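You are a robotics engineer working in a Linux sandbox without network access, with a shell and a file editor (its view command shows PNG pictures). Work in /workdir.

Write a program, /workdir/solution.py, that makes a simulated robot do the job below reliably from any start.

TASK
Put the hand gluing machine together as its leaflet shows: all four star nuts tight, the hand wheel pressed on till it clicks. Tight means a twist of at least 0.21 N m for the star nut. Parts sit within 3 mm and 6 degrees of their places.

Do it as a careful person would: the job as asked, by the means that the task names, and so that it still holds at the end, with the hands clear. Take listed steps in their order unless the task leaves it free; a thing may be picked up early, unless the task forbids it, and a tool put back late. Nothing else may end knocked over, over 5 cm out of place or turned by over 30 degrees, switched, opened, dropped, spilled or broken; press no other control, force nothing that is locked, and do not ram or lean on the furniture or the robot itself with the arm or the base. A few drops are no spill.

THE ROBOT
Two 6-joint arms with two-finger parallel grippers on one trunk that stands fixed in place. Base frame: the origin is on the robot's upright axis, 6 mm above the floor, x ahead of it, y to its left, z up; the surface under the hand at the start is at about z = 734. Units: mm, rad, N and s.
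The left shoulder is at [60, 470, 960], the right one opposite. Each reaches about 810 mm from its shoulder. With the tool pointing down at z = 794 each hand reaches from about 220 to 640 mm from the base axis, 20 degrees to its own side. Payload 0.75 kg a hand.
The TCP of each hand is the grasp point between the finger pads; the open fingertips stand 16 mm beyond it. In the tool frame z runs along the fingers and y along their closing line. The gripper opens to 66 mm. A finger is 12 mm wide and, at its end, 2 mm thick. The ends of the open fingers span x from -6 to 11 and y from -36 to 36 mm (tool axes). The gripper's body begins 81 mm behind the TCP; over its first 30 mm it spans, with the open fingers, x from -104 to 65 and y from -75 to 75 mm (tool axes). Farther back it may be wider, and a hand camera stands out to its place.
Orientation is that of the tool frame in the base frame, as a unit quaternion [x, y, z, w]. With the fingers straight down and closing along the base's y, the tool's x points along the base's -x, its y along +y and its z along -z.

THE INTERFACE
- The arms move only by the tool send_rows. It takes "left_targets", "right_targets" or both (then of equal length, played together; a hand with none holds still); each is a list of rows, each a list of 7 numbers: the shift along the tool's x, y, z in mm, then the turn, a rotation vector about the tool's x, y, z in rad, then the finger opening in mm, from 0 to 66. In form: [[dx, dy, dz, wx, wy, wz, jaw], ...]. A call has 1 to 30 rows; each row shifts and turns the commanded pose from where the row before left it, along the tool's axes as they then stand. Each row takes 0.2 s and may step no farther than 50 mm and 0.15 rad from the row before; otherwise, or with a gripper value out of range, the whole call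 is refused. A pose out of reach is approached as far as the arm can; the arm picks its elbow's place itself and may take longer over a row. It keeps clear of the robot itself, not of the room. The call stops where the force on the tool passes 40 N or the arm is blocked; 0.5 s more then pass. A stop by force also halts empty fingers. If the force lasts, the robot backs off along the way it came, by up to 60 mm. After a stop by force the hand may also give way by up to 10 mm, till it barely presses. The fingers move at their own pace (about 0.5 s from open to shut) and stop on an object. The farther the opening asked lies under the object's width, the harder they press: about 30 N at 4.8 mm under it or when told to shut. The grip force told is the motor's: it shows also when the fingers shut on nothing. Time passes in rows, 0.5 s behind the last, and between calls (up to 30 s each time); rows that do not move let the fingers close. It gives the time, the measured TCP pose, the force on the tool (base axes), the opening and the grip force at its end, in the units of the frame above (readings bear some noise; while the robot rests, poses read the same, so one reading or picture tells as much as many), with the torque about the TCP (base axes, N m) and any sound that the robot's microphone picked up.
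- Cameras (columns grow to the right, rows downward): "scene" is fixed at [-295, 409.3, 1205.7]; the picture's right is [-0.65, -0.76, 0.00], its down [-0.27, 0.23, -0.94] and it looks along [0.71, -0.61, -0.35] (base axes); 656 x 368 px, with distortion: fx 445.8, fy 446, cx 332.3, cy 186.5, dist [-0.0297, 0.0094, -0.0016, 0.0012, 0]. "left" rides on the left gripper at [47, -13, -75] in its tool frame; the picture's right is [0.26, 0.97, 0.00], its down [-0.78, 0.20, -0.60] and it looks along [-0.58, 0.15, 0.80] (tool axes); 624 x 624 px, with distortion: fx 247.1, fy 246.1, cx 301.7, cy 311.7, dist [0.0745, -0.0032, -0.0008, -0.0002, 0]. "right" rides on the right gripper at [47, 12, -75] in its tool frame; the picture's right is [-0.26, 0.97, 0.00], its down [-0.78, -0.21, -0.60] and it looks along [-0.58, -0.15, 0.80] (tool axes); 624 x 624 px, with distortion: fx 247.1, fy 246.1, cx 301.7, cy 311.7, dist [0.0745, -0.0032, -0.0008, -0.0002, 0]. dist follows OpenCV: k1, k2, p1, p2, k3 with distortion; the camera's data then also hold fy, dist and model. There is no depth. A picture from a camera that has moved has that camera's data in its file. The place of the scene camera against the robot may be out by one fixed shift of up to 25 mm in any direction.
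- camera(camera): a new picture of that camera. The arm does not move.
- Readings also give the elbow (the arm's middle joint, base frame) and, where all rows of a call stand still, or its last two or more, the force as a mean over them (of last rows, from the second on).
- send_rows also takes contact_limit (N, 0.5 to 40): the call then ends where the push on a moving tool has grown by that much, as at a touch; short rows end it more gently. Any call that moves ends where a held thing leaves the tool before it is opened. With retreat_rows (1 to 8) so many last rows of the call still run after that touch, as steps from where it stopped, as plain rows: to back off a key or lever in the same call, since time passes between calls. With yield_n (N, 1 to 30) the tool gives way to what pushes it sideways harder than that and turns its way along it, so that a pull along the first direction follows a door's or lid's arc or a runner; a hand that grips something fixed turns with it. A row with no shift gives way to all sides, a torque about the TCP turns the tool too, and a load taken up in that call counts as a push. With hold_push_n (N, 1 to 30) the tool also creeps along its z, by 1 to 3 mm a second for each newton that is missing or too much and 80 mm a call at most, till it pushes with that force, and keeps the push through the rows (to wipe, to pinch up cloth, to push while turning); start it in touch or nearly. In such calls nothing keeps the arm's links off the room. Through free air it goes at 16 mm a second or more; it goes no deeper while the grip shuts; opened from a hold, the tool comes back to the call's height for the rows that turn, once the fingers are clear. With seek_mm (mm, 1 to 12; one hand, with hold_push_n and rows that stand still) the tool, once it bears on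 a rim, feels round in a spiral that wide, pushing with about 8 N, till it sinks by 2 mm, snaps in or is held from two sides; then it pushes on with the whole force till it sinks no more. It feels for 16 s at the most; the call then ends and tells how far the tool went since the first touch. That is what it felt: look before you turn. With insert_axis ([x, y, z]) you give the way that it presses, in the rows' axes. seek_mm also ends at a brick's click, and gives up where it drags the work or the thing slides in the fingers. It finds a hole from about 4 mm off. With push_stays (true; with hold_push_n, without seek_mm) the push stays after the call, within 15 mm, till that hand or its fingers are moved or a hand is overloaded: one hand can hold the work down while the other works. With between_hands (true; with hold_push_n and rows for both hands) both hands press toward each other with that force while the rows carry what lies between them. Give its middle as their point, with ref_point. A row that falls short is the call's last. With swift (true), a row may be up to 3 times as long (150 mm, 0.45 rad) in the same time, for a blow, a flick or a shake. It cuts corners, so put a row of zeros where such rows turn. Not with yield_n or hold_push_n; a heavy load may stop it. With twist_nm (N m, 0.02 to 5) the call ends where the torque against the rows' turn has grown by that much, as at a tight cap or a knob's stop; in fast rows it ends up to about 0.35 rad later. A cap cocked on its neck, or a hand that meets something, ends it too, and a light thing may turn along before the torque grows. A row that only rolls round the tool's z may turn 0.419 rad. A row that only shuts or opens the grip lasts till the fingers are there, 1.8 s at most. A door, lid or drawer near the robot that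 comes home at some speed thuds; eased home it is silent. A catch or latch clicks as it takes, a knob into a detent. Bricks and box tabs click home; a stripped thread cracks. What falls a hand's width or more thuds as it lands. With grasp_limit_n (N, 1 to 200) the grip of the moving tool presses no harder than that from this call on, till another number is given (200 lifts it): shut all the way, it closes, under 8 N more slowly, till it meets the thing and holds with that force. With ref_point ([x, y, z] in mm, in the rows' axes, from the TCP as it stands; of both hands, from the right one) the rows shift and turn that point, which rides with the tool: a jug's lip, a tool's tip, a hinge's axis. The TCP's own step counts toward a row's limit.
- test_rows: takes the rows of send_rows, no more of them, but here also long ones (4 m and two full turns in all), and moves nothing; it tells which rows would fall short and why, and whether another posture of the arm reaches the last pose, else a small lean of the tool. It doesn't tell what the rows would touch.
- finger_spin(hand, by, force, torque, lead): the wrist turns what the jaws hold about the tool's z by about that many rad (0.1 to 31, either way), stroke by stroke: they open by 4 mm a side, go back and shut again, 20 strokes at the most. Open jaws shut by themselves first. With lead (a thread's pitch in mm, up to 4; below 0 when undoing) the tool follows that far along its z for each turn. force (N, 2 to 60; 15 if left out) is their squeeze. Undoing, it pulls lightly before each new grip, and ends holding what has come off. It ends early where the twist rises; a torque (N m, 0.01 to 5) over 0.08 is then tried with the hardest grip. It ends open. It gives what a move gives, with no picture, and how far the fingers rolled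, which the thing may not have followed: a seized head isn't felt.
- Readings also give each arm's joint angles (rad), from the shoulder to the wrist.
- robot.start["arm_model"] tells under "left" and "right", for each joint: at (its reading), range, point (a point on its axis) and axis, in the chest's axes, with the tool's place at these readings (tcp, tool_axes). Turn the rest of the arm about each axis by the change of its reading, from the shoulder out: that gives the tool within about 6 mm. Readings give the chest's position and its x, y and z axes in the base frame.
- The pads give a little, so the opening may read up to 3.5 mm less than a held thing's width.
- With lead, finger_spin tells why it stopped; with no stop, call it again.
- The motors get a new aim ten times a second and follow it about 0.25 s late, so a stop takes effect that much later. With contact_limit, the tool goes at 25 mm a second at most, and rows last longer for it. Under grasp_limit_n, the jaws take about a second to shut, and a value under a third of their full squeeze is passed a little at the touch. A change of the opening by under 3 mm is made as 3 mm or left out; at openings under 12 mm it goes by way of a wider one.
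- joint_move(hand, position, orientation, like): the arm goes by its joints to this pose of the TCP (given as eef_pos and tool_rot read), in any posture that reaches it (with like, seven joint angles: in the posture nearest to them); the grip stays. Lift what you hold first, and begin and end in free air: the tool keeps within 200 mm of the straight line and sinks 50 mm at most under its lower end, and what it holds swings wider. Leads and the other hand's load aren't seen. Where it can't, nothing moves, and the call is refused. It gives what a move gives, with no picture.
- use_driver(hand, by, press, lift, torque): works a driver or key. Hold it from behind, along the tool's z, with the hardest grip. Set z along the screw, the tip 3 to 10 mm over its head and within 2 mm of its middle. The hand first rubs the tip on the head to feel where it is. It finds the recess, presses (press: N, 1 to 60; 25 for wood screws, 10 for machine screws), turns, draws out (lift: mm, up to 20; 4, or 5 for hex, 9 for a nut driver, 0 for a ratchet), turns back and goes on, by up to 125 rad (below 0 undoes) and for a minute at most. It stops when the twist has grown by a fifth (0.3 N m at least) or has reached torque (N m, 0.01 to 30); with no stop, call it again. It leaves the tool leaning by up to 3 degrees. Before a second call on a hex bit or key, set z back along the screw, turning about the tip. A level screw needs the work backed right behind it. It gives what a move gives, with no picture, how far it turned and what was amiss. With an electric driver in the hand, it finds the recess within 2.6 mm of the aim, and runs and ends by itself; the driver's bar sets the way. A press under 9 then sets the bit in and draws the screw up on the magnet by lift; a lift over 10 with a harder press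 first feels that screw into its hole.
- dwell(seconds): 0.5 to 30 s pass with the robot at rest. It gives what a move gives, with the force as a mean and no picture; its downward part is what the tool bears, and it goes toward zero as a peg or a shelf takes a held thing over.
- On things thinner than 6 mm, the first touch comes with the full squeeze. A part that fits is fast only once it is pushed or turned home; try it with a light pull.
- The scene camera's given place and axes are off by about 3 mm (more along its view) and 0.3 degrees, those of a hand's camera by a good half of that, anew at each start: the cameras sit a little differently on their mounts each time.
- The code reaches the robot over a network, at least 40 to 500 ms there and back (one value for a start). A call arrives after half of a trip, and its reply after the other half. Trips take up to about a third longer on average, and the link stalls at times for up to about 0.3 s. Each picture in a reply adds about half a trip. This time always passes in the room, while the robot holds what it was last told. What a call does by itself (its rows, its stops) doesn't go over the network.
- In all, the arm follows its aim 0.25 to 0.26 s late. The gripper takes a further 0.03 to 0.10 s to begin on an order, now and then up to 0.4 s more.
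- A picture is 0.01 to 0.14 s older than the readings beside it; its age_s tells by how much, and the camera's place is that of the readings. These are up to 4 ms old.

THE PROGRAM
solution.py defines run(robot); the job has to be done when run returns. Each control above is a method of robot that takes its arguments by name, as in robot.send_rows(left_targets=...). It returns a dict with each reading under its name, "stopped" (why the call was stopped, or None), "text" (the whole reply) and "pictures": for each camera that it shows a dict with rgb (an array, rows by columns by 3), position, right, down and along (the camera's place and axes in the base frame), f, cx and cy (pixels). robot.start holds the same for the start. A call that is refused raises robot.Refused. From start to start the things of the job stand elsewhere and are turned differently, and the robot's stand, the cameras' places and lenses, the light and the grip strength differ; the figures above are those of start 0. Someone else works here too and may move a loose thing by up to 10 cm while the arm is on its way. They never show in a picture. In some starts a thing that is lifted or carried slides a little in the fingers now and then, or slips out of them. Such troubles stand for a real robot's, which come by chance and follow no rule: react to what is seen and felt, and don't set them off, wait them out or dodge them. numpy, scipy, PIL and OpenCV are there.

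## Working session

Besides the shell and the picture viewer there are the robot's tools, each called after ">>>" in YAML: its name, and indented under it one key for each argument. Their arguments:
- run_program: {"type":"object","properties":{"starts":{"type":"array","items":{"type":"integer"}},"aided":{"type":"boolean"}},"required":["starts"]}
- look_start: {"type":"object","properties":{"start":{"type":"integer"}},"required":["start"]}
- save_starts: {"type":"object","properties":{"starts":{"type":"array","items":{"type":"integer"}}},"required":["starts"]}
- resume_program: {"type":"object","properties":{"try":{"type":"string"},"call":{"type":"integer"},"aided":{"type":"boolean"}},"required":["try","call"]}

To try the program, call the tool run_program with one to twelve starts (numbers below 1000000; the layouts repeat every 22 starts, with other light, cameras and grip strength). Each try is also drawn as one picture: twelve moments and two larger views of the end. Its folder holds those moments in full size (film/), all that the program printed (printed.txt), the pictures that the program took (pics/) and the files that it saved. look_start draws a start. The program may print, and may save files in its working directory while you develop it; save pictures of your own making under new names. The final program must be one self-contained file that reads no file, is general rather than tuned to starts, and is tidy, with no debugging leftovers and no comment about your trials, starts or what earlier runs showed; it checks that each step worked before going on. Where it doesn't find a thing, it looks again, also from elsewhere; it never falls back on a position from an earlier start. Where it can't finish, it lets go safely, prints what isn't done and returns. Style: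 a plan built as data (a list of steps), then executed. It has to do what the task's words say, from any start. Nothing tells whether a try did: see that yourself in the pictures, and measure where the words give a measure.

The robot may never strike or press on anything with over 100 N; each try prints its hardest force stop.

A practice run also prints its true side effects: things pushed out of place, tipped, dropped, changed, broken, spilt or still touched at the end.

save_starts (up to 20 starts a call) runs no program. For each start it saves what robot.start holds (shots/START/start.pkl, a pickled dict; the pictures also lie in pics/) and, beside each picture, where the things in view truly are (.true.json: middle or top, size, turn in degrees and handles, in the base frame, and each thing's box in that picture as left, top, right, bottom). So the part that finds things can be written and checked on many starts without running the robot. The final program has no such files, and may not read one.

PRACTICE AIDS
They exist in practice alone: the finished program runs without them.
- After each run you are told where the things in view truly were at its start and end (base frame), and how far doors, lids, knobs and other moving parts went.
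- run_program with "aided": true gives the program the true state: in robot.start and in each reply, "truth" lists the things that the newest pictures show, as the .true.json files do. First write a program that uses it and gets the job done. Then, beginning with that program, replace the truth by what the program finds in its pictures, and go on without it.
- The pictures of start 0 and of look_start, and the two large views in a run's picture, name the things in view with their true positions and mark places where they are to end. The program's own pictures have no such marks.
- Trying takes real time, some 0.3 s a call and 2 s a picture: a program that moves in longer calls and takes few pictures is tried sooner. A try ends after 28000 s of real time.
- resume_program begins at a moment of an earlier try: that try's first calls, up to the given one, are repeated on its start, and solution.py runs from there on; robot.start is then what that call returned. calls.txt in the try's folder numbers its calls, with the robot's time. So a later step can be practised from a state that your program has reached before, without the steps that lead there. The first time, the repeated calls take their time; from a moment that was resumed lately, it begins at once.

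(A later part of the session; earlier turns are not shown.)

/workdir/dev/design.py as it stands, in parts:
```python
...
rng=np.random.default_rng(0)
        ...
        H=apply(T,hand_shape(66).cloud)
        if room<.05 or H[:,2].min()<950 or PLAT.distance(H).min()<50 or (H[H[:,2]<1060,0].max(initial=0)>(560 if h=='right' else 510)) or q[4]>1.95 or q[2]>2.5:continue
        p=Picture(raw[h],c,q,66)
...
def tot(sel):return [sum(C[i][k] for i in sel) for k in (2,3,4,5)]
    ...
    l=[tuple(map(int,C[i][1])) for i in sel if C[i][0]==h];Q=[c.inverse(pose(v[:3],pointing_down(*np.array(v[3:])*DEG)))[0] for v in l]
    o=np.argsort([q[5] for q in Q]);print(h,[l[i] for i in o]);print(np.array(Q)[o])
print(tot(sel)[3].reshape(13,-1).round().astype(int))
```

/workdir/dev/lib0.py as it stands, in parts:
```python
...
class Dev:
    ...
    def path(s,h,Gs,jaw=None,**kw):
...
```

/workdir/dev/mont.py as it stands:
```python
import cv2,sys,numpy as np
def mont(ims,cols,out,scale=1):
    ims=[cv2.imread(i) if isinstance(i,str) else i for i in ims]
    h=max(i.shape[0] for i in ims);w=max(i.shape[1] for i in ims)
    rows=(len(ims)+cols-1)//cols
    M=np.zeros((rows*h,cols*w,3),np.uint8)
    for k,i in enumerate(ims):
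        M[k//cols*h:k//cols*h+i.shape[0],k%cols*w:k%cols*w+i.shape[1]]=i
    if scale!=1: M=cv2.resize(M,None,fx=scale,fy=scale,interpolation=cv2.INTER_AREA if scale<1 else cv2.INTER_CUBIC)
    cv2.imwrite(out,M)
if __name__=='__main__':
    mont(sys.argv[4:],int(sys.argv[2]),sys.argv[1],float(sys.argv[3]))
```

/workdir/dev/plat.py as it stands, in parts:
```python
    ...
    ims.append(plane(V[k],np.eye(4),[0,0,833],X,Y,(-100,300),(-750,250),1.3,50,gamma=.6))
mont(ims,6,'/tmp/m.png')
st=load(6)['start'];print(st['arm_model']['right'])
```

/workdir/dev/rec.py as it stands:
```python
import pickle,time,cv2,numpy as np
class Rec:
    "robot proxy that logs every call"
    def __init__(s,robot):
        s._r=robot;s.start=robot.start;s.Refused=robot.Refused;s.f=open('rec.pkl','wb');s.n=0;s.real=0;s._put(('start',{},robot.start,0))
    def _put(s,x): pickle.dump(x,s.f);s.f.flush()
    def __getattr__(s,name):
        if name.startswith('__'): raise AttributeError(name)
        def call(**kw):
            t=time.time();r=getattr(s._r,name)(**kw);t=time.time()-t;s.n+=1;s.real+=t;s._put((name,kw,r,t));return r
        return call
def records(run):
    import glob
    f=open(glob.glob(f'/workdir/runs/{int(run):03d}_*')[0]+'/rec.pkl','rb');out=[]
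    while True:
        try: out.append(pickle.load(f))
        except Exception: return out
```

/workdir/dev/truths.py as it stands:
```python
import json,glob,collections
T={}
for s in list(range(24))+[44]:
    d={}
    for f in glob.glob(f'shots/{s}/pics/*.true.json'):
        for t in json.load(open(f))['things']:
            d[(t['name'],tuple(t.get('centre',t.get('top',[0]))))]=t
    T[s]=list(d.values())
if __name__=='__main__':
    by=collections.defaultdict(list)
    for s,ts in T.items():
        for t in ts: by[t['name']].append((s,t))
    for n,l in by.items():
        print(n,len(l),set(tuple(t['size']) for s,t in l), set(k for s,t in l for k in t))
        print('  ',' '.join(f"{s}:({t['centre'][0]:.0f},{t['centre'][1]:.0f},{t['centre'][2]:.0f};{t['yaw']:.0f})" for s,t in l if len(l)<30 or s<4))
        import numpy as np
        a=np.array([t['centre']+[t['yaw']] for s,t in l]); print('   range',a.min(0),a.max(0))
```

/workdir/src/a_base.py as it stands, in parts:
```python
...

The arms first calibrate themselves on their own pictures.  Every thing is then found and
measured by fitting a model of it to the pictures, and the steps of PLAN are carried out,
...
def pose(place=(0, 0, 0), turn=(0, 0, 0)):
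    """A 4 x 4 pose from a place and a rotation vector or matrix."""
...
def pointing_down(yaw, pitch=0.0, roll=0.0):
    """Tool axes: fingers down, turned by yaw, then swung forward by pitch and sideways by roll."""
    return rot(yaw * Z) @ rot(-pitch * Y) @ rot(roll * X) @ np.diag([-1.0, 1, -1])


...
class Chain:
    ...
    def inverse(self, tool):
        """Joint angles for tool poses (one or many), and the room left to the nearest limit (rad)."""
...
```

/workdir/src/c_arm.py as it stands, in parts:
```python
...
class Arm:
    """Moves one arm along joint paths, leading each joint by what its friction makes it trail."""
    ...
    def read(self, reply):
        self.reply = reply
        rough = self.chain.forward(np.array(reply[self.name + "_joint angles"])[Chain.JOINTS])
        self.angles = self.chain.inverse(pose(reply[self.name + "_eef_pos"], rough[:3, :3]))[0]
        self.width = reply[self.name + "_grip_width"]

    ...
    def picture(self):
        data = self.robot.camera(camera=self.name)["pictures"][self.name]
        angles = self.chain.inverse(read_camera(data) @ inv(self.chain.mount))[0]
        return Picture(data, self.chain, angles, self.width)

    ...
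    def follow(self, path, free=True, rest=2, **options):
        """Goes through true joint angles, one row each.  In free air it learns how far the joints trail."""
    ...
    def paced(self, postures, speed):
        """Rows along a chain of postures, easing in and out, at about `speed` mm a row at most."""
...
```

```bash
cd /workdir; python3 - <<'E'
import sys;sys.path.insert(0,'dev')
from truths import T
for s in range(22):
    print(s,' '.join(f"{t['name'].split()[-1][:4]}({t['centre'][0]:.0f},{t['centre'][1]:.0f};{t['yaw']:.0f})" for t in T[s] if t['name'] in('feed plate','stripper comb','steel glue roller','small glue trough','bridge bar')))
E
```

```text
0 trou(253,-154;-89) roll(471,-359;100) bar(565,107;112) bar(336,192;73) plat(385,108;-5) comb(399,-542;-29)
1 trou(353,-76;-75) roll(629,-194;88) bar(504,158;-91) bar(400,323;110) plat(370,241;13) comb(567,-395;8)
2 trou(271,-253;-100) roll(486,-395;94) bar(541,2;117) bar(548,123;134) plat(303,-3;-1) comb(505,-591;-6)
3 trou(255,-189;-92) roll(434,-316;77) bar(543,143;135) bar(456,241;-100) plat(428,172;-2) comb(444,-486;0)
4 trou(300,-214;-89) roll(545,-394;86) bar(597,20;-110) bar(596,135;36) plat(455,113;-8) comb(445,-537;-13)
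5 trou(283,-199;-83) roll(471,-377;88) bar(618,208;-71) bar(542,97;126) plat(350,111;-1) comb(480,-553;-1)
6 trou(336,-130;-88) roll(593,-270;82) bar(528,201;-94) bar(624,309;-169) plat(300,123;2) comb(475,-462;13)
7 trou(279,-157;-68) roll(516,-272;102) bar(534,-119;-61) bar(326,240;90) plat(264,98;35) comb(514,-459;4)
8 trou(324,-280;-98) roll(524,-401;92) bar(561,112;-150) bar(457,155;88) plat(411,78;-10) comb(428,-577;2)
9 trou(259,-263;-97) roll(493,-347;79) bar(590,143;108) bar(597,52;-170) plat(288,115;-24) comb(494,-534;10)
10 trou(282,-334;-76) roll(561,-521;79) bar(512,-75;-98) bar(505,8;39) plat(358,-58;-5) comb(487,-704;-5)
11 trou(262,-152;-99) roll(535,-380;93) bar(511,25;-6) bar(574,147;22) plat(277,91;0) comb(433,-548;6)
12 trou(331,-110;-81) roll(592,-233;98) bar(539,230;8) bar(435,253;11) plat(341,194;2) comb(498,-419;4)
13 trou(388,-102;-83) roll(598,-208;101) bar(653,69;-154) bar(628,279;-51) plat(382,218;8) comb(653,-376;-23)
14 trou(315,-280;-103) roll(475,-459;79) bar(582,-26;-72) bar(433,106;-108) plat(334,2;17) comb(359,-629;-12)
15 trou(369,-179;-87) roll(551,-395;85) bar(542,23;-108) bar(584,99;61) plat(383,60;-3) comb(495,-581;-5)
16 trou(628,-169;-71) roll(588,-387;89) bar(608,117;131) bar(324,135;-68) plat(351,65;12) comb(617,-552;16)
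17 trou(261,-222;-124) roll(500,-427;75) bar(587,69;163) bar(556,-196;84) plat(299,79;-21) comb(441,-589;-24)
18 trou(225,-161;-129) roll(326,-511;65) bar(541,-121;-97) bar(582,-47;-114) plat(401,41;-35) comb(145,-595;-23)
19 trou(272,-209;-69) roll(470,-319;101) bar(498,75;-101) bar(515,188;94) plat(332,151;-27) comb(512,-493;14)
20 trou(293,-307;-68) roll(520,-395;85) bar(299,-172;-1) bar(625,127;48) plat(379,99;-27) comb(516,-564;3)
21 trou(355,-348;-73) roll(553,-444;113) bar(665,-111;-177) bar(569,-48;47) plat(377,-8;10) comb(633,-636;2)
```

```bash
cd /workdir/dev; python3 - <<'E'
s=open('design.py').read()
s=s.replace("(560 if h=='right' else 510))","(540 if h=='right' else 510)) or (H@[.87,-.5,0]).max()>760")
s=s.replace("o=np.argsort([q[5] for q in Q]);","""D=lambda a,b:max(abs(a-b)*[450,450,350,280,280,280]);park=c.inverse(pose([330,470*(1 if h=='left' else -1),1050],pointing_down(0)))[0];o=list(range(len(Q)))
    ln=lambda o:sum(D(a,b) for a,b in zip([park]+[Q[i] for i in o],[Q[i] for i in o]+[park]))
    for _ in range(6000):
        i,j=sorted(rng.integers(0,len(o)+1,2));n=o[:i]+(o[i:j][::-1] if _%2 else o[i+1:j]+o[i:j][:1])+o[j:]
        if ln(n)<ln(o)+rng.exponential(100)*(1-_/5000):o=n
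    print(ln(o));""").replace(";print(np.array(Q)[o])","").replace("print(tot(sel)[3].reshape(13,-1).round().astype(int))","")
open('design.py','w').write(s)
E
python3 design.py
```

```text
0.2894980935087513 0.0163907425316614 [2.02 3.38 4.61 5.68]
0.2837530022780022 0.015887569397660374 [2.48 3.55 4.6  5.68]
0.2837530022780022 0.015887569397660374 [2.48 3.55 4.6  5.68]
5447.097494051954
right [(450, -400, 980, -75, -15, 30), (450, -250, 980, -105, -45, 0), (450, -100, 980, -75, 30, 15), (500, -500, 980, 180, -30, -15), (400, -650, 980, -165, -45, 15), (350, -500, 1030, -135, -45, 15), (300, -650, 980, -150, -45, -15), (350, -600, 980, 15, -30, 0), (250, -650, 1030, -15, 30, 30), (400, -650, 980, 105, -15, -30), (450, -150, 980, 120, -15, 0), (400, 0, 980, -150, -45, -15), (250, -200, 1030, -165, -45, 15), (300, -300, 980, 135, -30, -30), (300, -500, 980, 90, -45, 0)]
3665.9205385296077
left [(300, 150, 1030, 135, -45, -15), (450, 250, 1030, 165, -30, 0), (450, 250, 1030, 180, -30, 15), (400, 50, 980, -165, -45, -15), (350, 200, 980, -90, -15, 15), (450, -50, 980, -75, 30, 15), (400, -50, 980, 105, -30, 0), (300, 200, 980, 0, -15, -30), (450, 300, 1030, 15, 0, -30)]
```

```bash
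cd /workdir; df -h . | tail -1; cat > solution.py <<'E'
import sys; sys.path[:0]=['/workdir/dev','/workdir/src']
from c_arm import *
from rec import *
SURVEY={'left':[(300, 150, 1030, 135, -45, -15), (450, 250, 1030, 165, -30, 0), (450, 250, 1030, 180, -30, 15), (400, 50, 980, -165, -45, -15), (350, 200, 980, -90, -15, 15), (450, -50, 980, -75, 30, 15), (400, -50, 980, 105, -30, 0), (300, 200, 980, 0, -15, -30), (450, 300, 1030, 15, 0, -30)],
'right':[(450, -400, 980, -75, -15, 30), (450, -250, 980, -105, -45, 0), (450, -100, 980, -75, 30, 15), (500, -500, 980, 180, -30, -15), (400, -650, 980, -165, -45, 15), (350, -500, 1030, -135, -45, 15), (300, -650, 980, -150, -45, -15), (350, -600, 980, 15, -30, 0), (250, -650, 1030, -15, 30, 30), (400, -650, 980, 105, -15, -30), (450, -150, 980, 120, -15, 0), (400, 0, 980, -150, -45, -15), (250, -200, 1030, -165, -45, 15), (300, -300, 980, 135, -30, -30), (300, -500, 980, 90, -45, 0)]}
def run(robot):
    robot=Rec(robot)
    A={h:Arm(robot,h) for h in SURVEY}
    def go(a,G,rest=3): a.follow(a.paced(np.linspace(a.q,a.chain.inverse(G)[0],20),38),rest=rest)
    def park(a): go(a,pose([330,a.chain.shoulder[1],1050],pointing_down(0)),0)
    park(A['right'])
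    for h,a in A.items():
        for v in SURVEY[h]:
            go(a,pose(v[:3],pointing_down(*np.array(v[3:])*DEG)));a.picture()
        if h=='left':park(a)
    print(robot.n,robot.real)
E
```

```text
/dev/vda        252G  1.9G   80G   3% /
```

>>> run_program:
  starts: [18,2]
  aided: true

```text
start 18: the program ran to its end; ended at 100 s after 51 calls; force stops 0; side effects: none; picture: runs/011_start18/film.png
truly, at the start (base frame, mm): small glue trough middle [225.0, -161.0, 760.0], turned -129.0 degrees; steel glue roller middle [326.0, -511.0, 770.0], turned 65.0 degrees; rubber top roller middle [284.0, -571.0, 770.0], turned 65.0 degrees; bearing block middle [455.0, -195.0, 763.0], turned -126.0 degrees; bearing block middle [509.0, -234.0, 763.0], turned -123.0 degrees; pressure pad middle [416.0, -124.0, 756.0], turned -109.0 degrees; rubber spring middle [463.0, -299.0, 751.0], turned 9.0 degrees; bridge bar middle [541.0, -121.0, 748.0], turned -97.0 degrees; bearing block middle [490.0, -159.0, 763.0], turned -119.0 degrees; bearing block middle [555.0, -200.0, 763.0], turned -122.0 degrees; pressure pad middle [407.0, -382.0, 756.0], turned 106.0 degrees; rubber spring middle [363.0, -5.0, 751.0], turned -80.0 degrees; bridge bar middle [582.0, -47.0, 748.0], turned -114.0 degrees; feed plate middle [401.0, 41.0, 764.0], turned -35.0 degrees; stripper comb middle [145.0, -595.0, 764.0], turned -23.0 degrees; star nut middle [391.0, -182.0, 752.0], turned -27.0 degrees
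truly, at the end (base frame, mm): small glue trough middle [225.0, -161.0, 760.0], turned -129.0 degrees; steel glue roller middle [326.0, -511.0, 770.0], turned 65.0 degrees; rubber top roller middle [284.0, -571.0, 770.0], turned 65.0 degrees; bearing block middle [455.0, -195.0, 763.0], turned -126.0 degrees; bearing block middle [509.0, -234.0, 763.0], turned -123.0 degrees; pressure pad middle [416.0, -124.0, 756.0], turned -109.0 degrees; rubber spring middle [463.0, -299.0, 751.0], turned 9.0 degrees; bridge bar middle [541.0, -121.0, 748.0], turned -97.0 degrees; bearing block middle [490.0, -159.0, 763.0], turned -119.0 degrees; bearing block middle [555.0, -200.0, 763.0], turned -122.0 degrees; pressure pad middle [407.0, -382.0, 756.0], turned 106.0 degrees; rubber spring middle [363.0, -5.0, 751.0], turned -80.0 degrees; bridge bar middle [582.0, -47.0, 748.0], turned -114.0 degrees; feed plate middle [401.0, 41.0, 764.0], turned -35.0 degrees; stripper comb middle [145.0, -595.0, 764.0], turned -23.0 degrees; star nut middle [391.0, -182.0, 752.0], turned -27.0 degrees
51 74.81699919700623

start 2: the program ran to its end; ended at 102 s after 51 calls; force stops 0; side effects: none; picture: runs/011_start2/film.png
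truly, at the start (base frame, mm): small glue trough middle [271.0, -253.0, 756.0], turned -100.0 degrees; steel glue roller middle [486.0, -395.0, 765.0], turned 94.0 degrees; rubber top roller middle [478.0, -467.0, 765.0], turned 94.0 degrees; bearing block middle [437.0, -115.0, 758.0], turned -88.0 degrees; bearing block middle [574.0, -135.0, 758.0], turned -112.0 degrees; pressure pad middle [358.0, 95.0, 752.0], turned 119.0 degrees; rubber spring middle [485.0, -86.0, 746.0], turned 158.0 degrees; bridge bar middle [541.0, 2.0, 743.0], turned 117.0 degrees; bearing block middle [557.0, -83.0, 758.0], turned -81.0 degrees; bearing block middle [444.0, -5.0, 758.0], turned -75.0 degrees; pressure pad middle [373.0, -118.0, 752.0], turned 156.0 degrees; rubber spring middle [578.0, -313.0, 746.0], turned -14.0 degrees; bridge bar middle [548.0, 123.0, 743.0], turned 134.0 degrees; feed plate middle [303.0, -3.0, 759.0], turned -1.0 degrees; stripper comb middle [505.0, -591.0, 759.0], turned -6.0 degrees; star nut middle [523.0, -277.0, 747.0], turned 55.0 degrees
truly, at the end (base frame, mm): small glue trough middle [271.0, -253.0, 756.0], turned -100.0 degrees; steel glue roller middle [486.0, -395.0, 765.0], turned 94.0 degrees; rubber top roller middle [478.0, -467.0, 765.0], turned 94.0 degrees; bearing block middle [437.0, -115.0, 758.0], turned -88.0 degrees; bearing block middle [574.0, -135.0, 758.0], turned -112.0 degrees; pressure pad middle [358.0, 95.0, 752.0], turned 119.0 degrees; rubber spring middle [485.0, -86.0, 746.0], turned 158.0 degrees; bridge bar middle [541.0, 2.0, 743.0], turned 117.0 degrees; bearing block middle [557.0, -83.0, 758.0], turned -81.0 degrees; bearing block middle [444.0, -5.0, 758.0], turned -75.0 degrees; pressure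 pad middle [373.0, -118.0, 752.0], turned 156.0 degrees; rubber spring middle [578.0, -313.0, 746.0], turned -14.0 degrees; bridge bar middle [548.0, 123.0, 743.0], turned 134.0 degrees; feed plate middle [303.0, -3.0, 759.0], turned -1.0 degrees; stripper comb middle [505.0, -591.0, 759.0], turned -6.0 degrees; star nut middle [523.0, -277.0, 747.0], turned 55.0 degrees
51 55.329670906066895
```

```bash
cd /workdir/dev; python3 - <<'E'
s=open('rec.py').read()
s=s.replace("def records(run):","def records(run,start='*'):").replace("{int(run):03d}_*'","{int(run):03d}_start{start}'")
open('rec.py','w').write(s)
from rec import *
from mont import mont
R=records(11,18)
P=[r for n,k,r,t in R if n=='camera']
mont([list(r['pictures'].values())[0]['rgb'][...,::-1] for r in P],6,'/tmp/m.png',.52)
print(set((t['name'],tuple(t['centre'])) for r in P for t in r['truth']))
E
```

```text
{('feed plate', (401.0, 41.0, 764.0)), ('steel glue roller', (326.0, -511.0, 770.0)), ('bearing block', (455.0, -195.0, 763.0)), ('small glue trough', (225.0, -161.0, 760.0)), ('rubber spring', (463.0, -299.0, 751.0)), ('bridge bar', (541.0, -121.0, 748.0)), ('bearing block', (509.0, -234.0, 763.0)), ('pressure pad', (407.0, -382.0, 756.0)), ('bridge bar', (582.0, -47.0, 748.0)), ('rubber top roller', (284.0, -571.0, 770.0)), ('rubber spring', (363.0, -5.0, 751.0)), ('pressure pad', (416.0, -124.0, 756.0)), ('star nut', (391.0, -182.0, 752.0)), ('star nut', (357.0, -85.0, 752.0)), ('bearing block', (490.0, -159.0, 763.0)), ('stripper comb', (145.0, -595.0, 764.0)), ('bearing block', (555.0, -200.0, 763.0))}
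```

View /tmp/m.png

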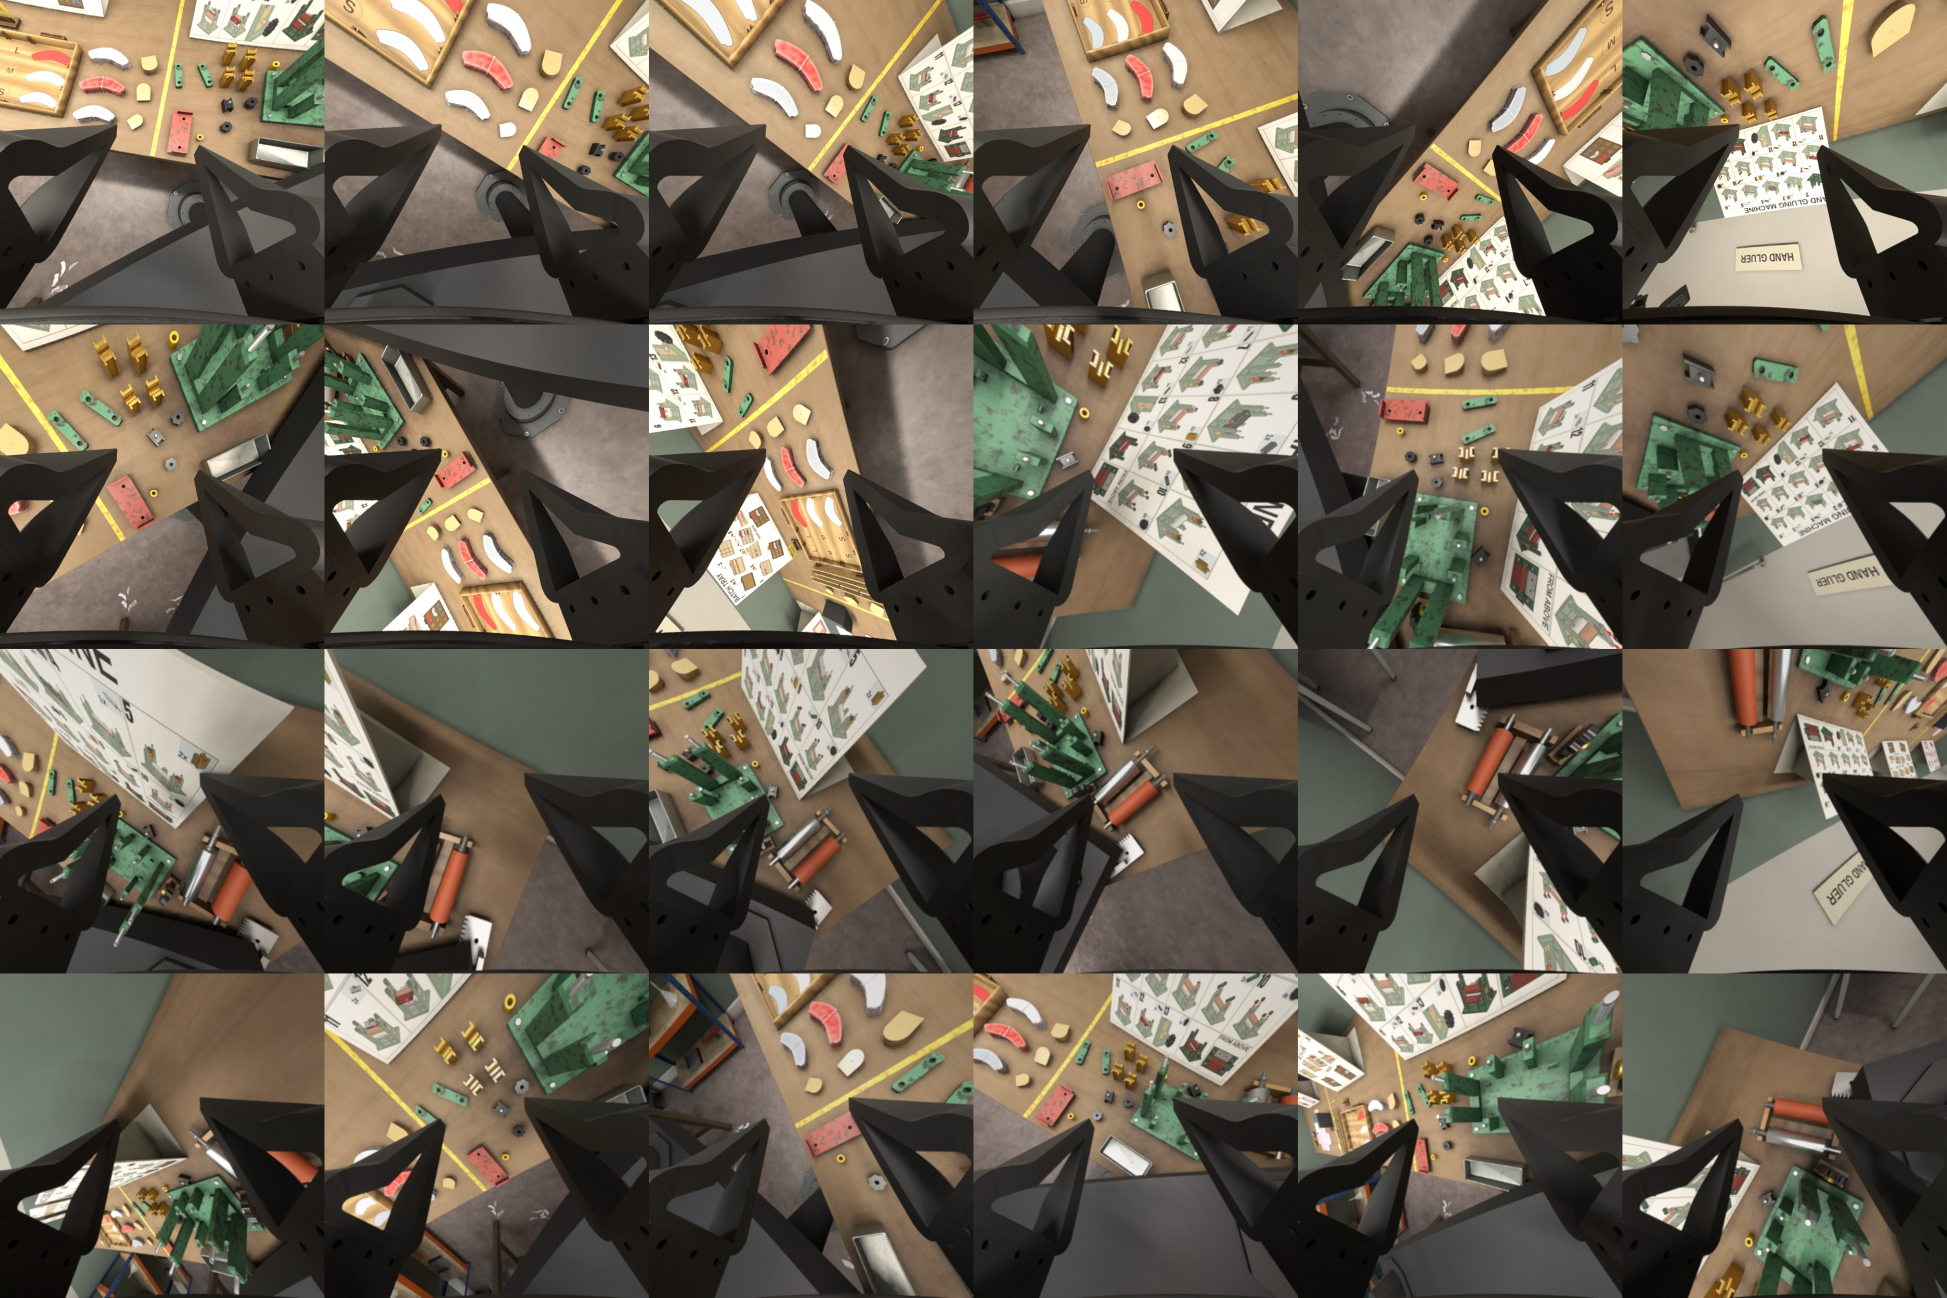

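```bash
cd /workdir; sed -i 's/(500, -500, 980, 180, -30, -15)/(450, -500, 1000, 180, -30, -15)/' solution.py
```

```text
(no output)
```

>>> run_program:
  starts: [0,1,3,4,5,6,7,8,9,10]
  aided: true

```text
start 0: the program ran to its end; ended at 99 s after 51 calls; force stops 0; side effects: none; picture: runs/012_start0/film.png
truly, at the start (base frame, mm): small glue trough middle [253.0, -154.0, 752.0], turned -89.0 degrees; steel glue roller middle [471.0, -359.0, 761.0], turned 100.0 degrees; rubber top roller middle [470.0, -432.0, 761.0], turned 100.0 degrees; bearing block middle [394.0, -8.0, 755.0], turned -94.0 degrees; bearing block middle [572.0, -104.0, 755.0], turned -90.0 degrees; pressure pad middle [334.0, -38.0, 748.0], turned -22.0 degrees; rubber spring middle [456.0, 169.0, 742.0], turned 130.0 degrees; bridge bar middle [565.0, 107.0, 739.0], turned 112.0 degrees; bearing block middle [514.0, -41.0, 755.0], turned -104.0 degrees; bearing block middle [459.0, -65.0, 755.0], turned -93.0 degrees; pressure pad middle [389.0, -80.0, 748.0], turned -114.0 degrees; rubber spring middle [309.0, 57.0, 742.0], turned 25.0 degrees; bridge bar middle [336.0, 192.0, 739.0], turned 73.0 degrees; feed plate middle [385.0, 108.0, 755.0], turned -5.0 degrees; stripper comb middle [399.0, -542.0, 755.0], turned -29.0 degrees; star nut middle [330.0, -99.0, 743.0], turned 52.0 degrees
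truly, at the end (base frame, mm): small glue trough middle [253.0, -154.0, 752.0], turned -89.0 degrees; steel glue roller middle [471.0, -359.0, 761.0], turned 100.0 degrees; rubber top roller middle [470.0, -432.0, 761.0], turned 100.0 degrees; bearing block middle [394.0, -8.0, 755.0], turned -94.0 degrees; bearing block middle [572.0, -104.0, 755.0], turned -90.0 degrees; pressure pad middle [334.0, -38.0, 748.0], turned -22.0 degrees; rubber spring middle [456.0, 169.0, 742.0], turned 130.0 degrees; bridge bar middle [565.0, 107.0, 739.0], turned 112.0 degrees; bearing block middle [514.0, -41.0, 755.0], turned -104.0 degrees; bearing block middle [459.0, -65.0, 755.0], turned -93.0 degrees; pressure pad middle [389.0, -80.0, 748.0], turned -114.0 degrees; rubber spring middle [309.0, 57.0, 742.0], turned 25.0 degrees; bridge bar middle [336.0, 192.0, 739.0], turned 73.0 degrees; feed plate middle [385.0, 108.0, 755.0], turned -5.0 degrees; stripper comb middle [399.0, -542.0, 755.0], turned -29.0 degrees; star nut middle [330.0, -99.0, 743.0], turned 52.0 degrees
51 62.12239384651184

start 1: the program ran to its end; ended at 105 s after 51 calls; force stops 0; side effects: none; picture: runs/012_start1/film.png
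truly, at the start (base frame, mm): small glue trough middle [353.0, -76.0, 763.0], turned -75.0 degrees; steel glue roller middle [629.0, -194.0, 772.0], turned 88.0 degrees; rubber top roller middle [614.0, -266.0, 772.0], turned 88.0 degrees; bearing block middle [532.0, 94.0, 765.0], turned -118.0 degrees; bearing block middle [613.0, 134.0, 765.0], turned -62.0 degrees; pressure pad middle [496.0, 270.0, 759.0], turned -154.0 degrees; rubber spring middle [594.0, 51.0, 753.0], turned 51.0 degrees; bridge bar middle [504.0, 158.0, 750.0], turned -91.0 degrees; bearing block middle [394.0, 169.0, 765.0], turned -110.0 degrees; bearing block middle [602.0, 189.0, 765.0], turned -70.0 degrees; pressure pad middle [572.0, 244.0, 759.0], turned -25.0 degrees; rubber spring middle [298.0, 47.0, 753.0], turned 6.0 degrees; bridge bar middle [400.0, 323.0, 750.0], turned 110.0 degrees; feed plate middle [370.0, 241.0, 766.0], turned 13.0 degrees; stripper comb middle [567.0, -395.0, 766.0], turned 8.0 degrees; star nut middle [421.0, 117.0, 754.0], turned 78.0 degrees
truly, at the end (base frame, mm): small glue trough middle [353.0, -76.0, 763.0], turned -75.0 degrees; steel glue roller middle [629.0, -194.0, 772.0], turned 88.0 degrees; rubber top roller middle [614.0, -266.0, 772.0], turned 88.0 degrees; bearing block middle [532.0, 94.0, 765.0], turned -118.0 degrees; bearing block middle [613.0, 134.0, 765.0], turned -62.0 degrees; pressure pad middle [496.0, 270.0, 759.0], turned -154.0 degrees; rubber spring middle [594.0, 51.0, 753.0], turned 51.0 degrees; bridge bar middle [504.0, 158.0, 750.0], turned -91.0 degrees; bearing block middle [394.0, 169.0, 765.0], turned -110.0 degrees; bearing block middle [602.0, 189.0, 765.0], turned -70.0 degrees; pressure pad middle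 [572.0, 244.0, 759.0], turned -25.0 degrees; rubber spring middle [298.0, 47.0, 753.0], turned 6.0 degrees; bridge bar middle [400.0, 323.0, 750.0], turned 110.0 degrees; feed plate middle [370.0, 241.0, 766.0], turned 13.0 degrees; stripper comb middle [567.0, -395.0, 766.0], turned 8.0 degrees; star nut middle [421.0, 117.0, 754.0], turned 78.0 degrees
51 63.31217956542969

start 3: the program ran to its end; ended at 100 s after 51 calls; force stops 0; side effects: none; picture: runs/012_start3/film.png
truly, at the start (base frame, mm): small glue trough middle [255.0, -189.0, 764.0], turned -92.0 degrees; steel glue roller middle [434.0, -316.0, 773.0], turned 77.0 degrees; rubber top roller middle [405.0, -383.0, 773.0], turned 77.0 degrees; bearing block middle [486.0, 6.0, 766.0], turned -95.0 degrees; bearing block middle [551.0, 5.0, 766.0], turned -103.0 degrees; pressure pad middle [371.0, 107.0, 759.0], turned -159.0 degrees; rubber spring middle [612.0, 140.0, 754.0], turned 83.0 degrees; bridge bar middle [543.0, 143.0, 751.0], turned 135.0 degrees; bearing block middle [469.0, 74.0, 766.0], turned -111.0 degrees; bearing block middle [609.0, 40.0, 766.0], turned -95.0 degrees; pressure pad middle [598.0, -31.0, 759.0], turned -102.0 degrees; rubber spring middle [546.0, -34.0, 754.0], turned -119.0 degrees; bridge bar middle [456.0, 241.0, 751.0], turned -100.0 degrees; feed plate middle [428.0, 172.0, 767.0], turned -2.0 degrees; stripper comb middle [444.0, -486.0, 767.0], turned 0.0 degrees; star nut middle [418.0, 3.0, 755.0], turned 67.0 degrees
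truly, at the end (base frame, mm): small glue trough middle [255.0, -189.0, 764.0], turned -92.0 degrees; steel glue roller middle [434.0, -316.0, 773.0], turned 77.0 degrees; rubber top roller middle [405.0, -383.0, 773.0], turned 77.0 degrees; bearing block middle [486.0, 6.0, 766.0], turned -95.0 degrees; bearing block middle [551.0, 5.0, 766.0], turned -103.0 degrees; pressure pad middle [371.0, 107.0, 759.0], turned -159.0 degrees; rubber spring middle [612.0, 140.0, 754.0], turned 83.0 degrees; bridge bar middle [543.0, 143.0, 751.0], turned 135.0 degrees; bearing block middle [469.0, 74.0, 766.0], turned -111.0 degrees; bearing block middle [609.0, 40.0, 766.0], turned -95.0 degrees; pressure pad middle [598.0, -31.0, 759.0], turned -102.0 degrees; rubber spring middle [546.0, -34.0, 754.0], turned -119.0 degrees; bridge bar middle [456.0, 241.0, 751.0], turned -100.0 degrees; feed plate middle [428.0, 172.0, 767.0], turned -2.0 degrees; stripper comb middle [444.0, -486.0, 767.0], turned 0.0 degrees; star nut middle [418.0, 3.0, 755.0], turned 67.0 degrees
51 62.546061992645264

start 4: the program ran to its end; ended at 105 s after 51 calls; force stops 0; side effects: none; picture: runs/012_start4/film.png
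truly, at the start (base frame, mm): small glue trough middle [300.0, -214.0, 757.0], turned -89.0 degrees; steel glue roller middle [545.0, -394.0, 766.0], turned 86.0 degrees; rubber top roller middle [527.0, -464.0, 766.0], turned 86.0 degrees; bearing block middle [442.0, -73.0, 759.0], turned -66.0 degrees; bearing block middle [514.0, -90.0, 759.0], turned -125.0 degrees; pressure pad middle [583.0, -247.0, 752.0], turned 168.0 degrees; rubber spring middle [391.0, -124.0, 747.0], turned 161.0 degrees; bridge bar middle [597.0, 20.0, 744.0], turned -110.0 degrees; bearing block middle [461.0, 39.0, 759.0], turned -114.0 degrees; bearing block middle [636.0, -71.0, 759.0], turned -99.0 degrees; pressure pad middle [340.0, 44.0, 752.0], turned -33.0 degrees; rubber spring middle [567.0, -104.0, 747.0], turned -11.0 degrees; bridge bar middle [596.0, 135.0, 744.0], turned 36.0 degrees; feed plate middle [455.0, 113.0, 760.0], turned -8.0 degrees; stripper comb middle [445.0, -537.0, 760.0], turned -13.0 degrees; star nut middle [311.0, -96.0, 748.0], turned -77.0 degrees
truly, at the end (base frame, mm): small glue trough middle [300.0, -214.0, 757.0], turned -89.0 degrees; steel glue roller middle [545.0, -394.0, 766.0], turned 86.0 degrees; rubber top roller middle [527.0, -464.0, 766.0], turned 86.0 degrees; bearing block middle [442.0, -73.0, 759.0], turned -66.0 degrees; bearing block middle [514.0, -90.0, 759.0], turned -125.0 degrees; pressure pad middle [583.0, -247.0, 752.0], turned 168.0 degrees; rubber spring middle [391.0, -124.0, 747.0], turned 161.0 degrees; bridge bar middle [597.0, 20.0, 744.0], turned -110.0 degrees; bearing block middle [461.0, 39.0, 759.0], turned -114.0 degrees; bearing block middle [636.0, -71.0, 759.0], turned -99.0 degrees; pressure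 pad middle [340.0, 44.0, 752.0], turned -33.0 degrees; rubber spring middle [567.0, -104.0, 747.0], turned -11.0 degrees; bridge bar middle [596.0, 135.0, 744.0], turned 36.0 degrees; feed plate middle [455.0, 113.0, 760.0], turned -8.0 degrees; stripper comb middle [445.0, -537.0, 760.0], turned -13.0 degrees; star nut middle [311.0, -96.0, 748.0], turned -77.0 degrees
51 63.74732565879822

start 5: the program ran to its end; ended at 106 s after 51 calls; force stops 0; side effects: none; picture: runs/012_start5/film.png
truly, at the start (base frame, mm): small glue trough middle [283.0, -199.0, 757.0], turned -83.0 degrees; steel glue roller middle [471.0, -377.0, 766.0], turned 88.0 degrees; rubber top roller middle [455.0, -449.0, 766.0], turned 88.0 degrees; bearing block middle [452.0, -42.0, 759.0], turned -93.0 degrees; bearing block middle [577.0, -44.0, 759.0], turned -70.0 degrees; pressure pad middle [377.0, -65.0, 753.0], turned -164.0 degrees; rubber spring middle [405.0, -6.0, 747.0], turned -67.0 degrees; bridge bar middle [618.0, 208.0, 744.0], turned -71.0 degrees; bearing block middle [424.0, 46.0, 759.0], turned -68.0 degrees; bearing block middle [516.0, -74.0, 759.0], turned -71.0 degrees; pressure pad middle [585.0, -130.0, 753.0], turned -166.0 degrees; rubber spring middle [537.0, 15.0, 747.0], turned 56.0 degrees; bridge bar middle [542.0, 97.0, 744.0], turned 126.0 degrees; feed plate middle [350.0, 111.0, 760.0], turned -1.0 degrees; stripper comb middle [480.0, -553.0, 760.0], turned -1.0 degrees; star nut middle [268.0, -45.0, 748.0], turned -114.0 degrees
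truly, at the end (base frame, mm): small glue trough middle [283.0, -199.0, 757.0], turned -83.0 degrees; steel glue roller middle [471.0, -377.0, 766.0], turned 88.0 degrees; rubber top roller middle [455.0, -449.0, 766.0], turned 88.0 degrees; bearing block middle [452.0, -42.0, 759.0], turned -93.0 degrees; bearing block middle [577.0, -44.0, 759.0], turned -70.0 degrees; pressure pad middle [377.0, -65.0, 753.0], turned -164.0 degrees; rubber spring middle [405.0, -6.0, 747.0], turned -67.0 degrees; bridge bar middle [618.0, 208.0, 744.0], turned -71.0 degrees; bearing block middle [424.0, 46.0, 759.0], turned -68.0 degrees; bearing block middle [516.0, -74.0, 759.0], turned -71.0 degrees; pressure pad middle [585.0, -130.0, 753.0], turned -166.0 degrees; rubber spring middle [537.0, 15.0, 747.0], turned 56.0 degrees; bridge bar middle [542.0, 97.0, 744.0], turned 126.0 degrees; feed plate middle [350.0, 111.0, 760.0], turned -1.0 degrees; stripper comb middle [480.0, -553.0, 760.0], turned -1.0 degrees; star nut middle [268.0, -45.0, 748.0], turned -114.0 degrees
51 65.02572250366211

start 6: the program ran to its end; ended at 100 s after 51 calls; force stops 0; side effects: none; picture: runs/012_start6/film.png
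truly, at the start (base frame, mm): small glue trough middle [336.0, -130.0, 761.0], turned -88.0 degrees; steel glue roller middle [593.0, -270.0, 770.0], turned 82.0 degrees; rubber top roller middle [571.0, -340.0, 770.0], turned 82.0 degrees; bearing block middle [481.0, 55.0, 763.0], turned -80.0 degrees; bearing block middle [605.0, 68.0, 763.0], turned -109.0 degrees; pressure pad middle [575.0, -107.0, 757.0], turned -108.0 degrees; rubber spring middle [428.0, 176.0, 751.0], turned 24.0 degrees; bridge bar middle [528.0, 201.0, 748.0], turned -94.0 degrees; bearing block middle [496.0, 134.0, 763.0], turned -102.0 degrees; bearing block middle [439.0, 10.0, 763.0], turned -91.0 degrees; pressure pad middle [537.0, 66.0, 757.0], turned 2.0 degrees; rubber spring middle [405.0, 112.0, 751.0], turned 34.0 degrees; bridge bar middle [624.0, 309.0, 748.0], turned -169.0 degrees; feed plate middle [300.0, 123.0, 764.0], turned 2.0 degrees; stripper comb middle [475.0, -462.0, 764.0], turned 13.0 degrees; star nut middle [323.0, -9.0, 752.0], turned 136.0 degrees
truly, at the end (base frame, mm): small glue trough middle [336.0, -130.0, 761.0], turned -88.0 degrees; steel glue roller middle [593.0, -270.0, 770.0], turned 82.0 degrees; rubber top roller middle [571.0, -340.0, 770.0], turned 82.0 degrees; bearing block middle [481.0, 55.0, 763.0], turned -80.0 degrees; bearing block middle [605.0, 68.0, 763.0], turned -109.0 degrees; pressure pad middle [575.0, -107.0, 757.0], turned -108.0 degrees; rubber spring middle [428.0, 176.0, 751.0], turned 24.0 degrees; bridge bar middle [528.0, 201.0, 748.0], turned -94.0 degrees; bearing block middle [496.0, 134.0, 763.0], turned -102.0 degrees; bearing block middle [439.0, 10.0, 763.0], turned -91.0 degrees; pressure pad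 middle [537.0, 66.0, 757.0], turned 2.0 degrees; rubber spring middle [405.0, 112.0, 751.0], turned 34.0 degrees; bridge bar middle [624.0, 309.0, 748.0], turned -169.0 degrees; feed plate middle [300.0, 123.0, 764.0], turned 2.0 degrees; stripper comb middle [475.0, -462.0, 764.0], turned 13.0 degrees; star nut middle [323.0, -9.0, 752.0], turned 136.0 degrees
51 62.78153657913208

start 7: the program ran to its end; ended at 105 s after 51 calls; force stops 0; side effects: none; picture: runs/012_start7/film.png
truly, at the start (base frame, mm): small glue trough middle [279.0, -157.0, 752.0], turned -68.0 degrees; steel glue roller middle [516.0, -272.0, 761.0], turned 102.0 degrees; rubber top roller middle [518.0, -345.0, 761.0], turned 102.0 degrees; bearing block middle [409.0, 28.0, 755.0], turned -89.0 degrees; bearing block middle [483.0, 25.0, 755.0], turned -64.0 degrees; pressure pad middle [453.0, 251.0, 748.0], turned 87.0 degrees; rubber spring middle [369.0, 199.0, 742.0], turned -86.0 degrees; bridge bar middle [534.0, -119.0, 739.0], turned -61.0 degrees; bearing block middle [396.0, 119.0, 755.0], turned -75.0 degrees; bearing block middle [408.0, -15.0, 755.0], turned -89.0 degrees; pressure pad middle [322.0, -11.0, 748.0], turned 3.0 degrees; rubber spring middle [557.0, -65.0, 742.0], turned -176.0 degrees; bridge bar middle [326.0, 240.0, 739.0], turned 90.0 degrees; feed plate middle [264.0, 98.0, 755.0], turned 35.0 degrees; stripper comb middle [514.0, -459.0, 755.0], turned 4.0 degrees; star nut middle [242.0, -30.0, 743.0], turned -55.0 degrees
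truly, at the end (base frame, mm): small glue trough middle [279.0, -157.0, 752.0], turned -68.0 degrees; steel glue roller middle [516.0, -272.0, 761.0], turned 102.0 degrees; rubber top roller middle [518.0, -345.0, 761.0], turned 102.0 degrees; bearing block middle [409.0, 28.0, 755.0], turned -89.0 degrees; bearing block middle [483.0, 25.0, 755.0], turned -64.0 degrees; pressure pad middle [453.0, 251.0, 748.0], turned 87.0 degrees; rubber spring middle [369.0, 199.0, 742.0], turned -86.0 degrees; bridge bar middle [534.0, -119.0, 739.0], turned -61.0 degrees; bearing block middle [396.0, 119.0, 755.0], turned -75.0 degrees; bearing block middle [408.0, -15.0, 755.0], turned -89.0 degrees; pressure pad middle [322.0, -11.0, 748.0], turned 3.0 degrees; rubber spring middle [557.0, -65.0, 742.0], turned -176.0 degrees; bridge bar middle [326.0, 240.0, 739.0], turned 90.0 degrees; feed plate middle [264.0, 98.0, 755.0], turned 35.0 degrees; stripper comb middle [514.0, -459.0, 755.0], turned 4.0 degrees; star nut middle [242.0, -30.0, 743.0], turned -55.0 degrees
51 66.15782403945923

start 8: the program ran to its end; ended at 123 s after 51 calls; force stops 0; side effects: none; picture: runs/012_start8/film.png
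truly, at the start (base frame, mm): small glue trough middle [324.0, -280.0, 749.0], turned -98.0 degrees; steel glue roller middle [524.0, -401.0, 758.0], turned 92.0 degrees; rubber top roller middle [514.0, -474.0, 758.0], turned 92.0 degrees; bearing block middle [469.0, -60.0, 752.0], turned -81.0 degrees; bearing block middle [631.0, -111.0, 752.0], turned -123.0 degrees; pressure pad middle [475.0, -111.0, 745.0], turned 74.0 degrees; rubber spring middle [548.0, -339.0, 739.0], turned -108.0 degrees; bridge bar middle [561.0, 112.0, 736.0], turned -150.0 degrees; bearing block middle [444.0, -12.0, 752.0], turned -97.0 degrees; bearing block middle [562.0, -38.0, 752.0], turned -123.0 degrees; pressure pad middle [296.0, -86.0, 745.0], turned 122.0 degrees; rubber spring middle [577.0, -128.0, 739.0], turned -130.0 degrees; bridge bar middle [457.0, 155.0, 736.0], turned 88.0 degrees; feed plate middle [411.0, 78.0, 752.0], turned -10.0 degrees; stripper comb middle [428.0, -577.0, 752.0], turned 2.0 degrees; star nut middle [318.0, 9.0, 740.0], turned 75.0 degrees
truly, at the end (base frame, mm): small glue trough middle [324.0, -280.0, 749.0], turned -98.0 degrees; steel glue roller middle [524.0, -401.0, 758.0], turned 92.0 degrees; rubber top roller middle [514.0, -474.0, 758.0], turned 92.0 degrees; bearing block middle [469.0, -60.0, 752.0], turned -81.0 degrees; bearing block middle [631.0, -111.0, 752.0], turned -123.0 degrees; pressure pad middle [475.0, -111.0, 745.0], turned 74.0 degrees; rubber spring middle [548.0, -339.0, 739.0], turned -108.0 degrees; bridge bar middle [561.0, 112.0, 736.0], turned -150.0 degrees; bearing block middle [444.0, -12.0, 752.0], turned -97.0 degrees; bearing block middle [562.0, -38.0, 752.0], turned -123.0 degrees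; pressure pad middle [296.0, -86.0, 745.0], turned 122.0 degrees; rubber spring middle [577.0, -128.0, 739.0], turned -130.0 degrees; bridge bar middle [457.0, 155.0, 736.0], turned 88.0 degrees; feed plate middle [411.0, 78.0, 752.0], turned -10.0 degrees; stripper comb middle [428.0, -577.0, 752.0], turned 2.0 degrees; star nut middle [318.0, 9.0, 740.0], turned 75.0 degrees
51 69.70120215415955

start 9: the program ran to its end; ended at 103 s after 51 calls; force stops 0; side effects: none; picture: runs/012_start9/film.png
truly, at the start (base frame, mm): small glue trough middle [259.0, -263.0, 756.0], turned -97.0 degrees; steel glue roller middle [493.0, -347.0, 765.0], turned 79.0 degrees; rubber top roller middle [467.0, -416.0, 765.0], turned 79.0 degrees; bearing block middle [470.0, -56.0, 758.0], turned -89.0 degrees; bearing block middle [529.0, -23.0, 758.0], turned -82.0 degrees; pressure pad middle [266.0, -15.0, 752.0], turned -73.0 degrees; rubber spring middle [325.0, -62.0, 746.0], turned 119.0 degrees; bridge bar middle [590.0, 143.0, 743.0], turned 108.0 degrees; bearing block middle [477.0, 18.0, 758.0], turned -93.0 degrees; bearing block middle [536.0, 42.0, 758.0], turned -91.0 degrees; pressure pad middle [465.0, 94.0, 752.0], turned -113.0 degrees; rubber spring middle [592.0, -73.0, 746.0], turned -27.0 degrees; bridge bar middle [597.0, 52.0, 743.0], turned -170.0 degrees; feed plate middle [288.0, 115.0, 759.0], turned -24.0 degrees; stripper comb middle [494.0, -534.0, 759.0], turned 10.0 degrees; star nut middle [246.0, -123.0, 747.0], turned 84.0 degrees
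truly, at the end (base frame, mm): small glue trough middle [259.0, -263.0, 756.0], turned -97.0 degrees; steel glue roller middle [493.0, -347.0, 765.0], turned 79.0 degrees; rubber top roller middle [467.0, -416.0, 765.0], turned 79.0 degrees; bearing block middle [470.0, -56.0, 758.0], turned -89.0 degrees; bearing block middle [529.0, -23.0, 758.0], turned -82.0 degrees; pressure pad middle [266.0, -15.0, 752.0], turned -73.0 degrees; rubber spring middle [325.0, -62.0, 746.0], turned 119.0 degrees; bridge bar middle [590.0, 143.0, 743.0], turned 108.0 degrees; bearing block middle [477.0, 18.0, 758.0], turned -93.0 degrees; bearing block middle [536.0, 42.0, 758.0], turned -91.0 degrees; pressure pad middle [465.0, 94.0, 752.0], turned -113.0 degrees; rubber spring middle [592.0, -73.0, 746.0], turned -27.0 degrees; bridge bar middle [597.0, 52.0, 743.0], turned -170.0 degrees; feed plate middle [288.0, 115.0, 759.0], turned -24.0 degrees; stripper comb middle [494.0, -534.0, 759.0], turned 10.0 degrees; star nut middle [246.0, -123.0, 747.0], turned 84.0 degrees
51 65.06649398803711

start 10: the program ran to its end; ended at 115 s after 51 calls; force stops 0; side effects: none; picture: runs/012_start10/film.png
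truly, at the start (base frame, mm): small glue trough middle [282.0, -334.0, 759.0], turned -76.0 degrees; steel glue roller middle [561.0, -521.0, 768.0], turned 79.0 degrees; rubber top roller middle [534.0, -590.0, 768.0], turned 79.0 degrees; bearing block middle [417.0, -187.0, 762.0], turned -62.0 degrees; bearing block middle [551.0, -318.0, 762.0], turned -114.0 degrees; pressure pad middle [532.0, -213.0, 755.0], turned -28.0 degrees; rubber spring middle [241.0, -111.0, 749.0], turned 110.0 degrees; bridge bar middle [512.0, -75.0, 746.0], turned -98.0 degrees; bearing block middle [398.0, -242.0, 762.0], turned -92.0 degrees; bearing block middle [508.0, -137.0, 762.0], turned -119.0 degrees; pressure pad middle [477.0, -215.0, 755.0], turned -81.0 degrees; rubber spring middle [405.0, 28.0, 749.0], turned -26.0 degrees; bridge bar middle [505.0, 8.0, 746.0], turned 39.0 degrees; feed plate middle [358.0, -58.0, 762.0], turned -5.0 degrees; stripper comb middle [487.0, -704.0, 762.0], turned -5.0 degrees; star nut middle [325.0, -141.0, 750.0], turned -171.0 degrees
truly, at the end (base frame, mm): small glue trough middle [282.0, -334.0, 759.0], turned -76.0 degrees; steel glue roller middle [561.0, -521.0, 768.0], turned 79.0 degrees; rubber top roller middle [534.0, -590.0, 768.0], turned 79.0 degrees; bearing block middle [417.0, -187.0, 762.0], turned -62.0 degrees; bearing block middle [551.0, -318.0, 762.0], turned -114.0 degrees; pressure pad middle [532.0, -213.0, 755.0], turned -28.0 degrees; rubber spring middle [241.0, -111.0, 749.0], turned 110.0 degrees; bridge bar middle [512.0, -75.0, 746.0], turned -98.0 degrees; bearing block middle [398.0, -242.0, 762.0], turned -92.0 degrees; bearing block middle [508.0, -137.0, 762.0], turned -119.0 degrees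; pressure pad middle [477.0, -215.0, 755.0], turned -81.0 degrees; rubber spring middle [405.0, 28.0, 749.0], turned -26.0 degrees; bridge bar middle [505.0, 8.0, 746.0], turned 39.0 degrees; feed plate middle [358.0, -58.0, 762.0], turned -5.0 degrees; stripper comb middle [487.0, -704.0, 762.0], turned -5.0 degrees; star nut middle [325.0, -141.0, 750.0], turned -171.0 degrees
51 66.81233930587769
```

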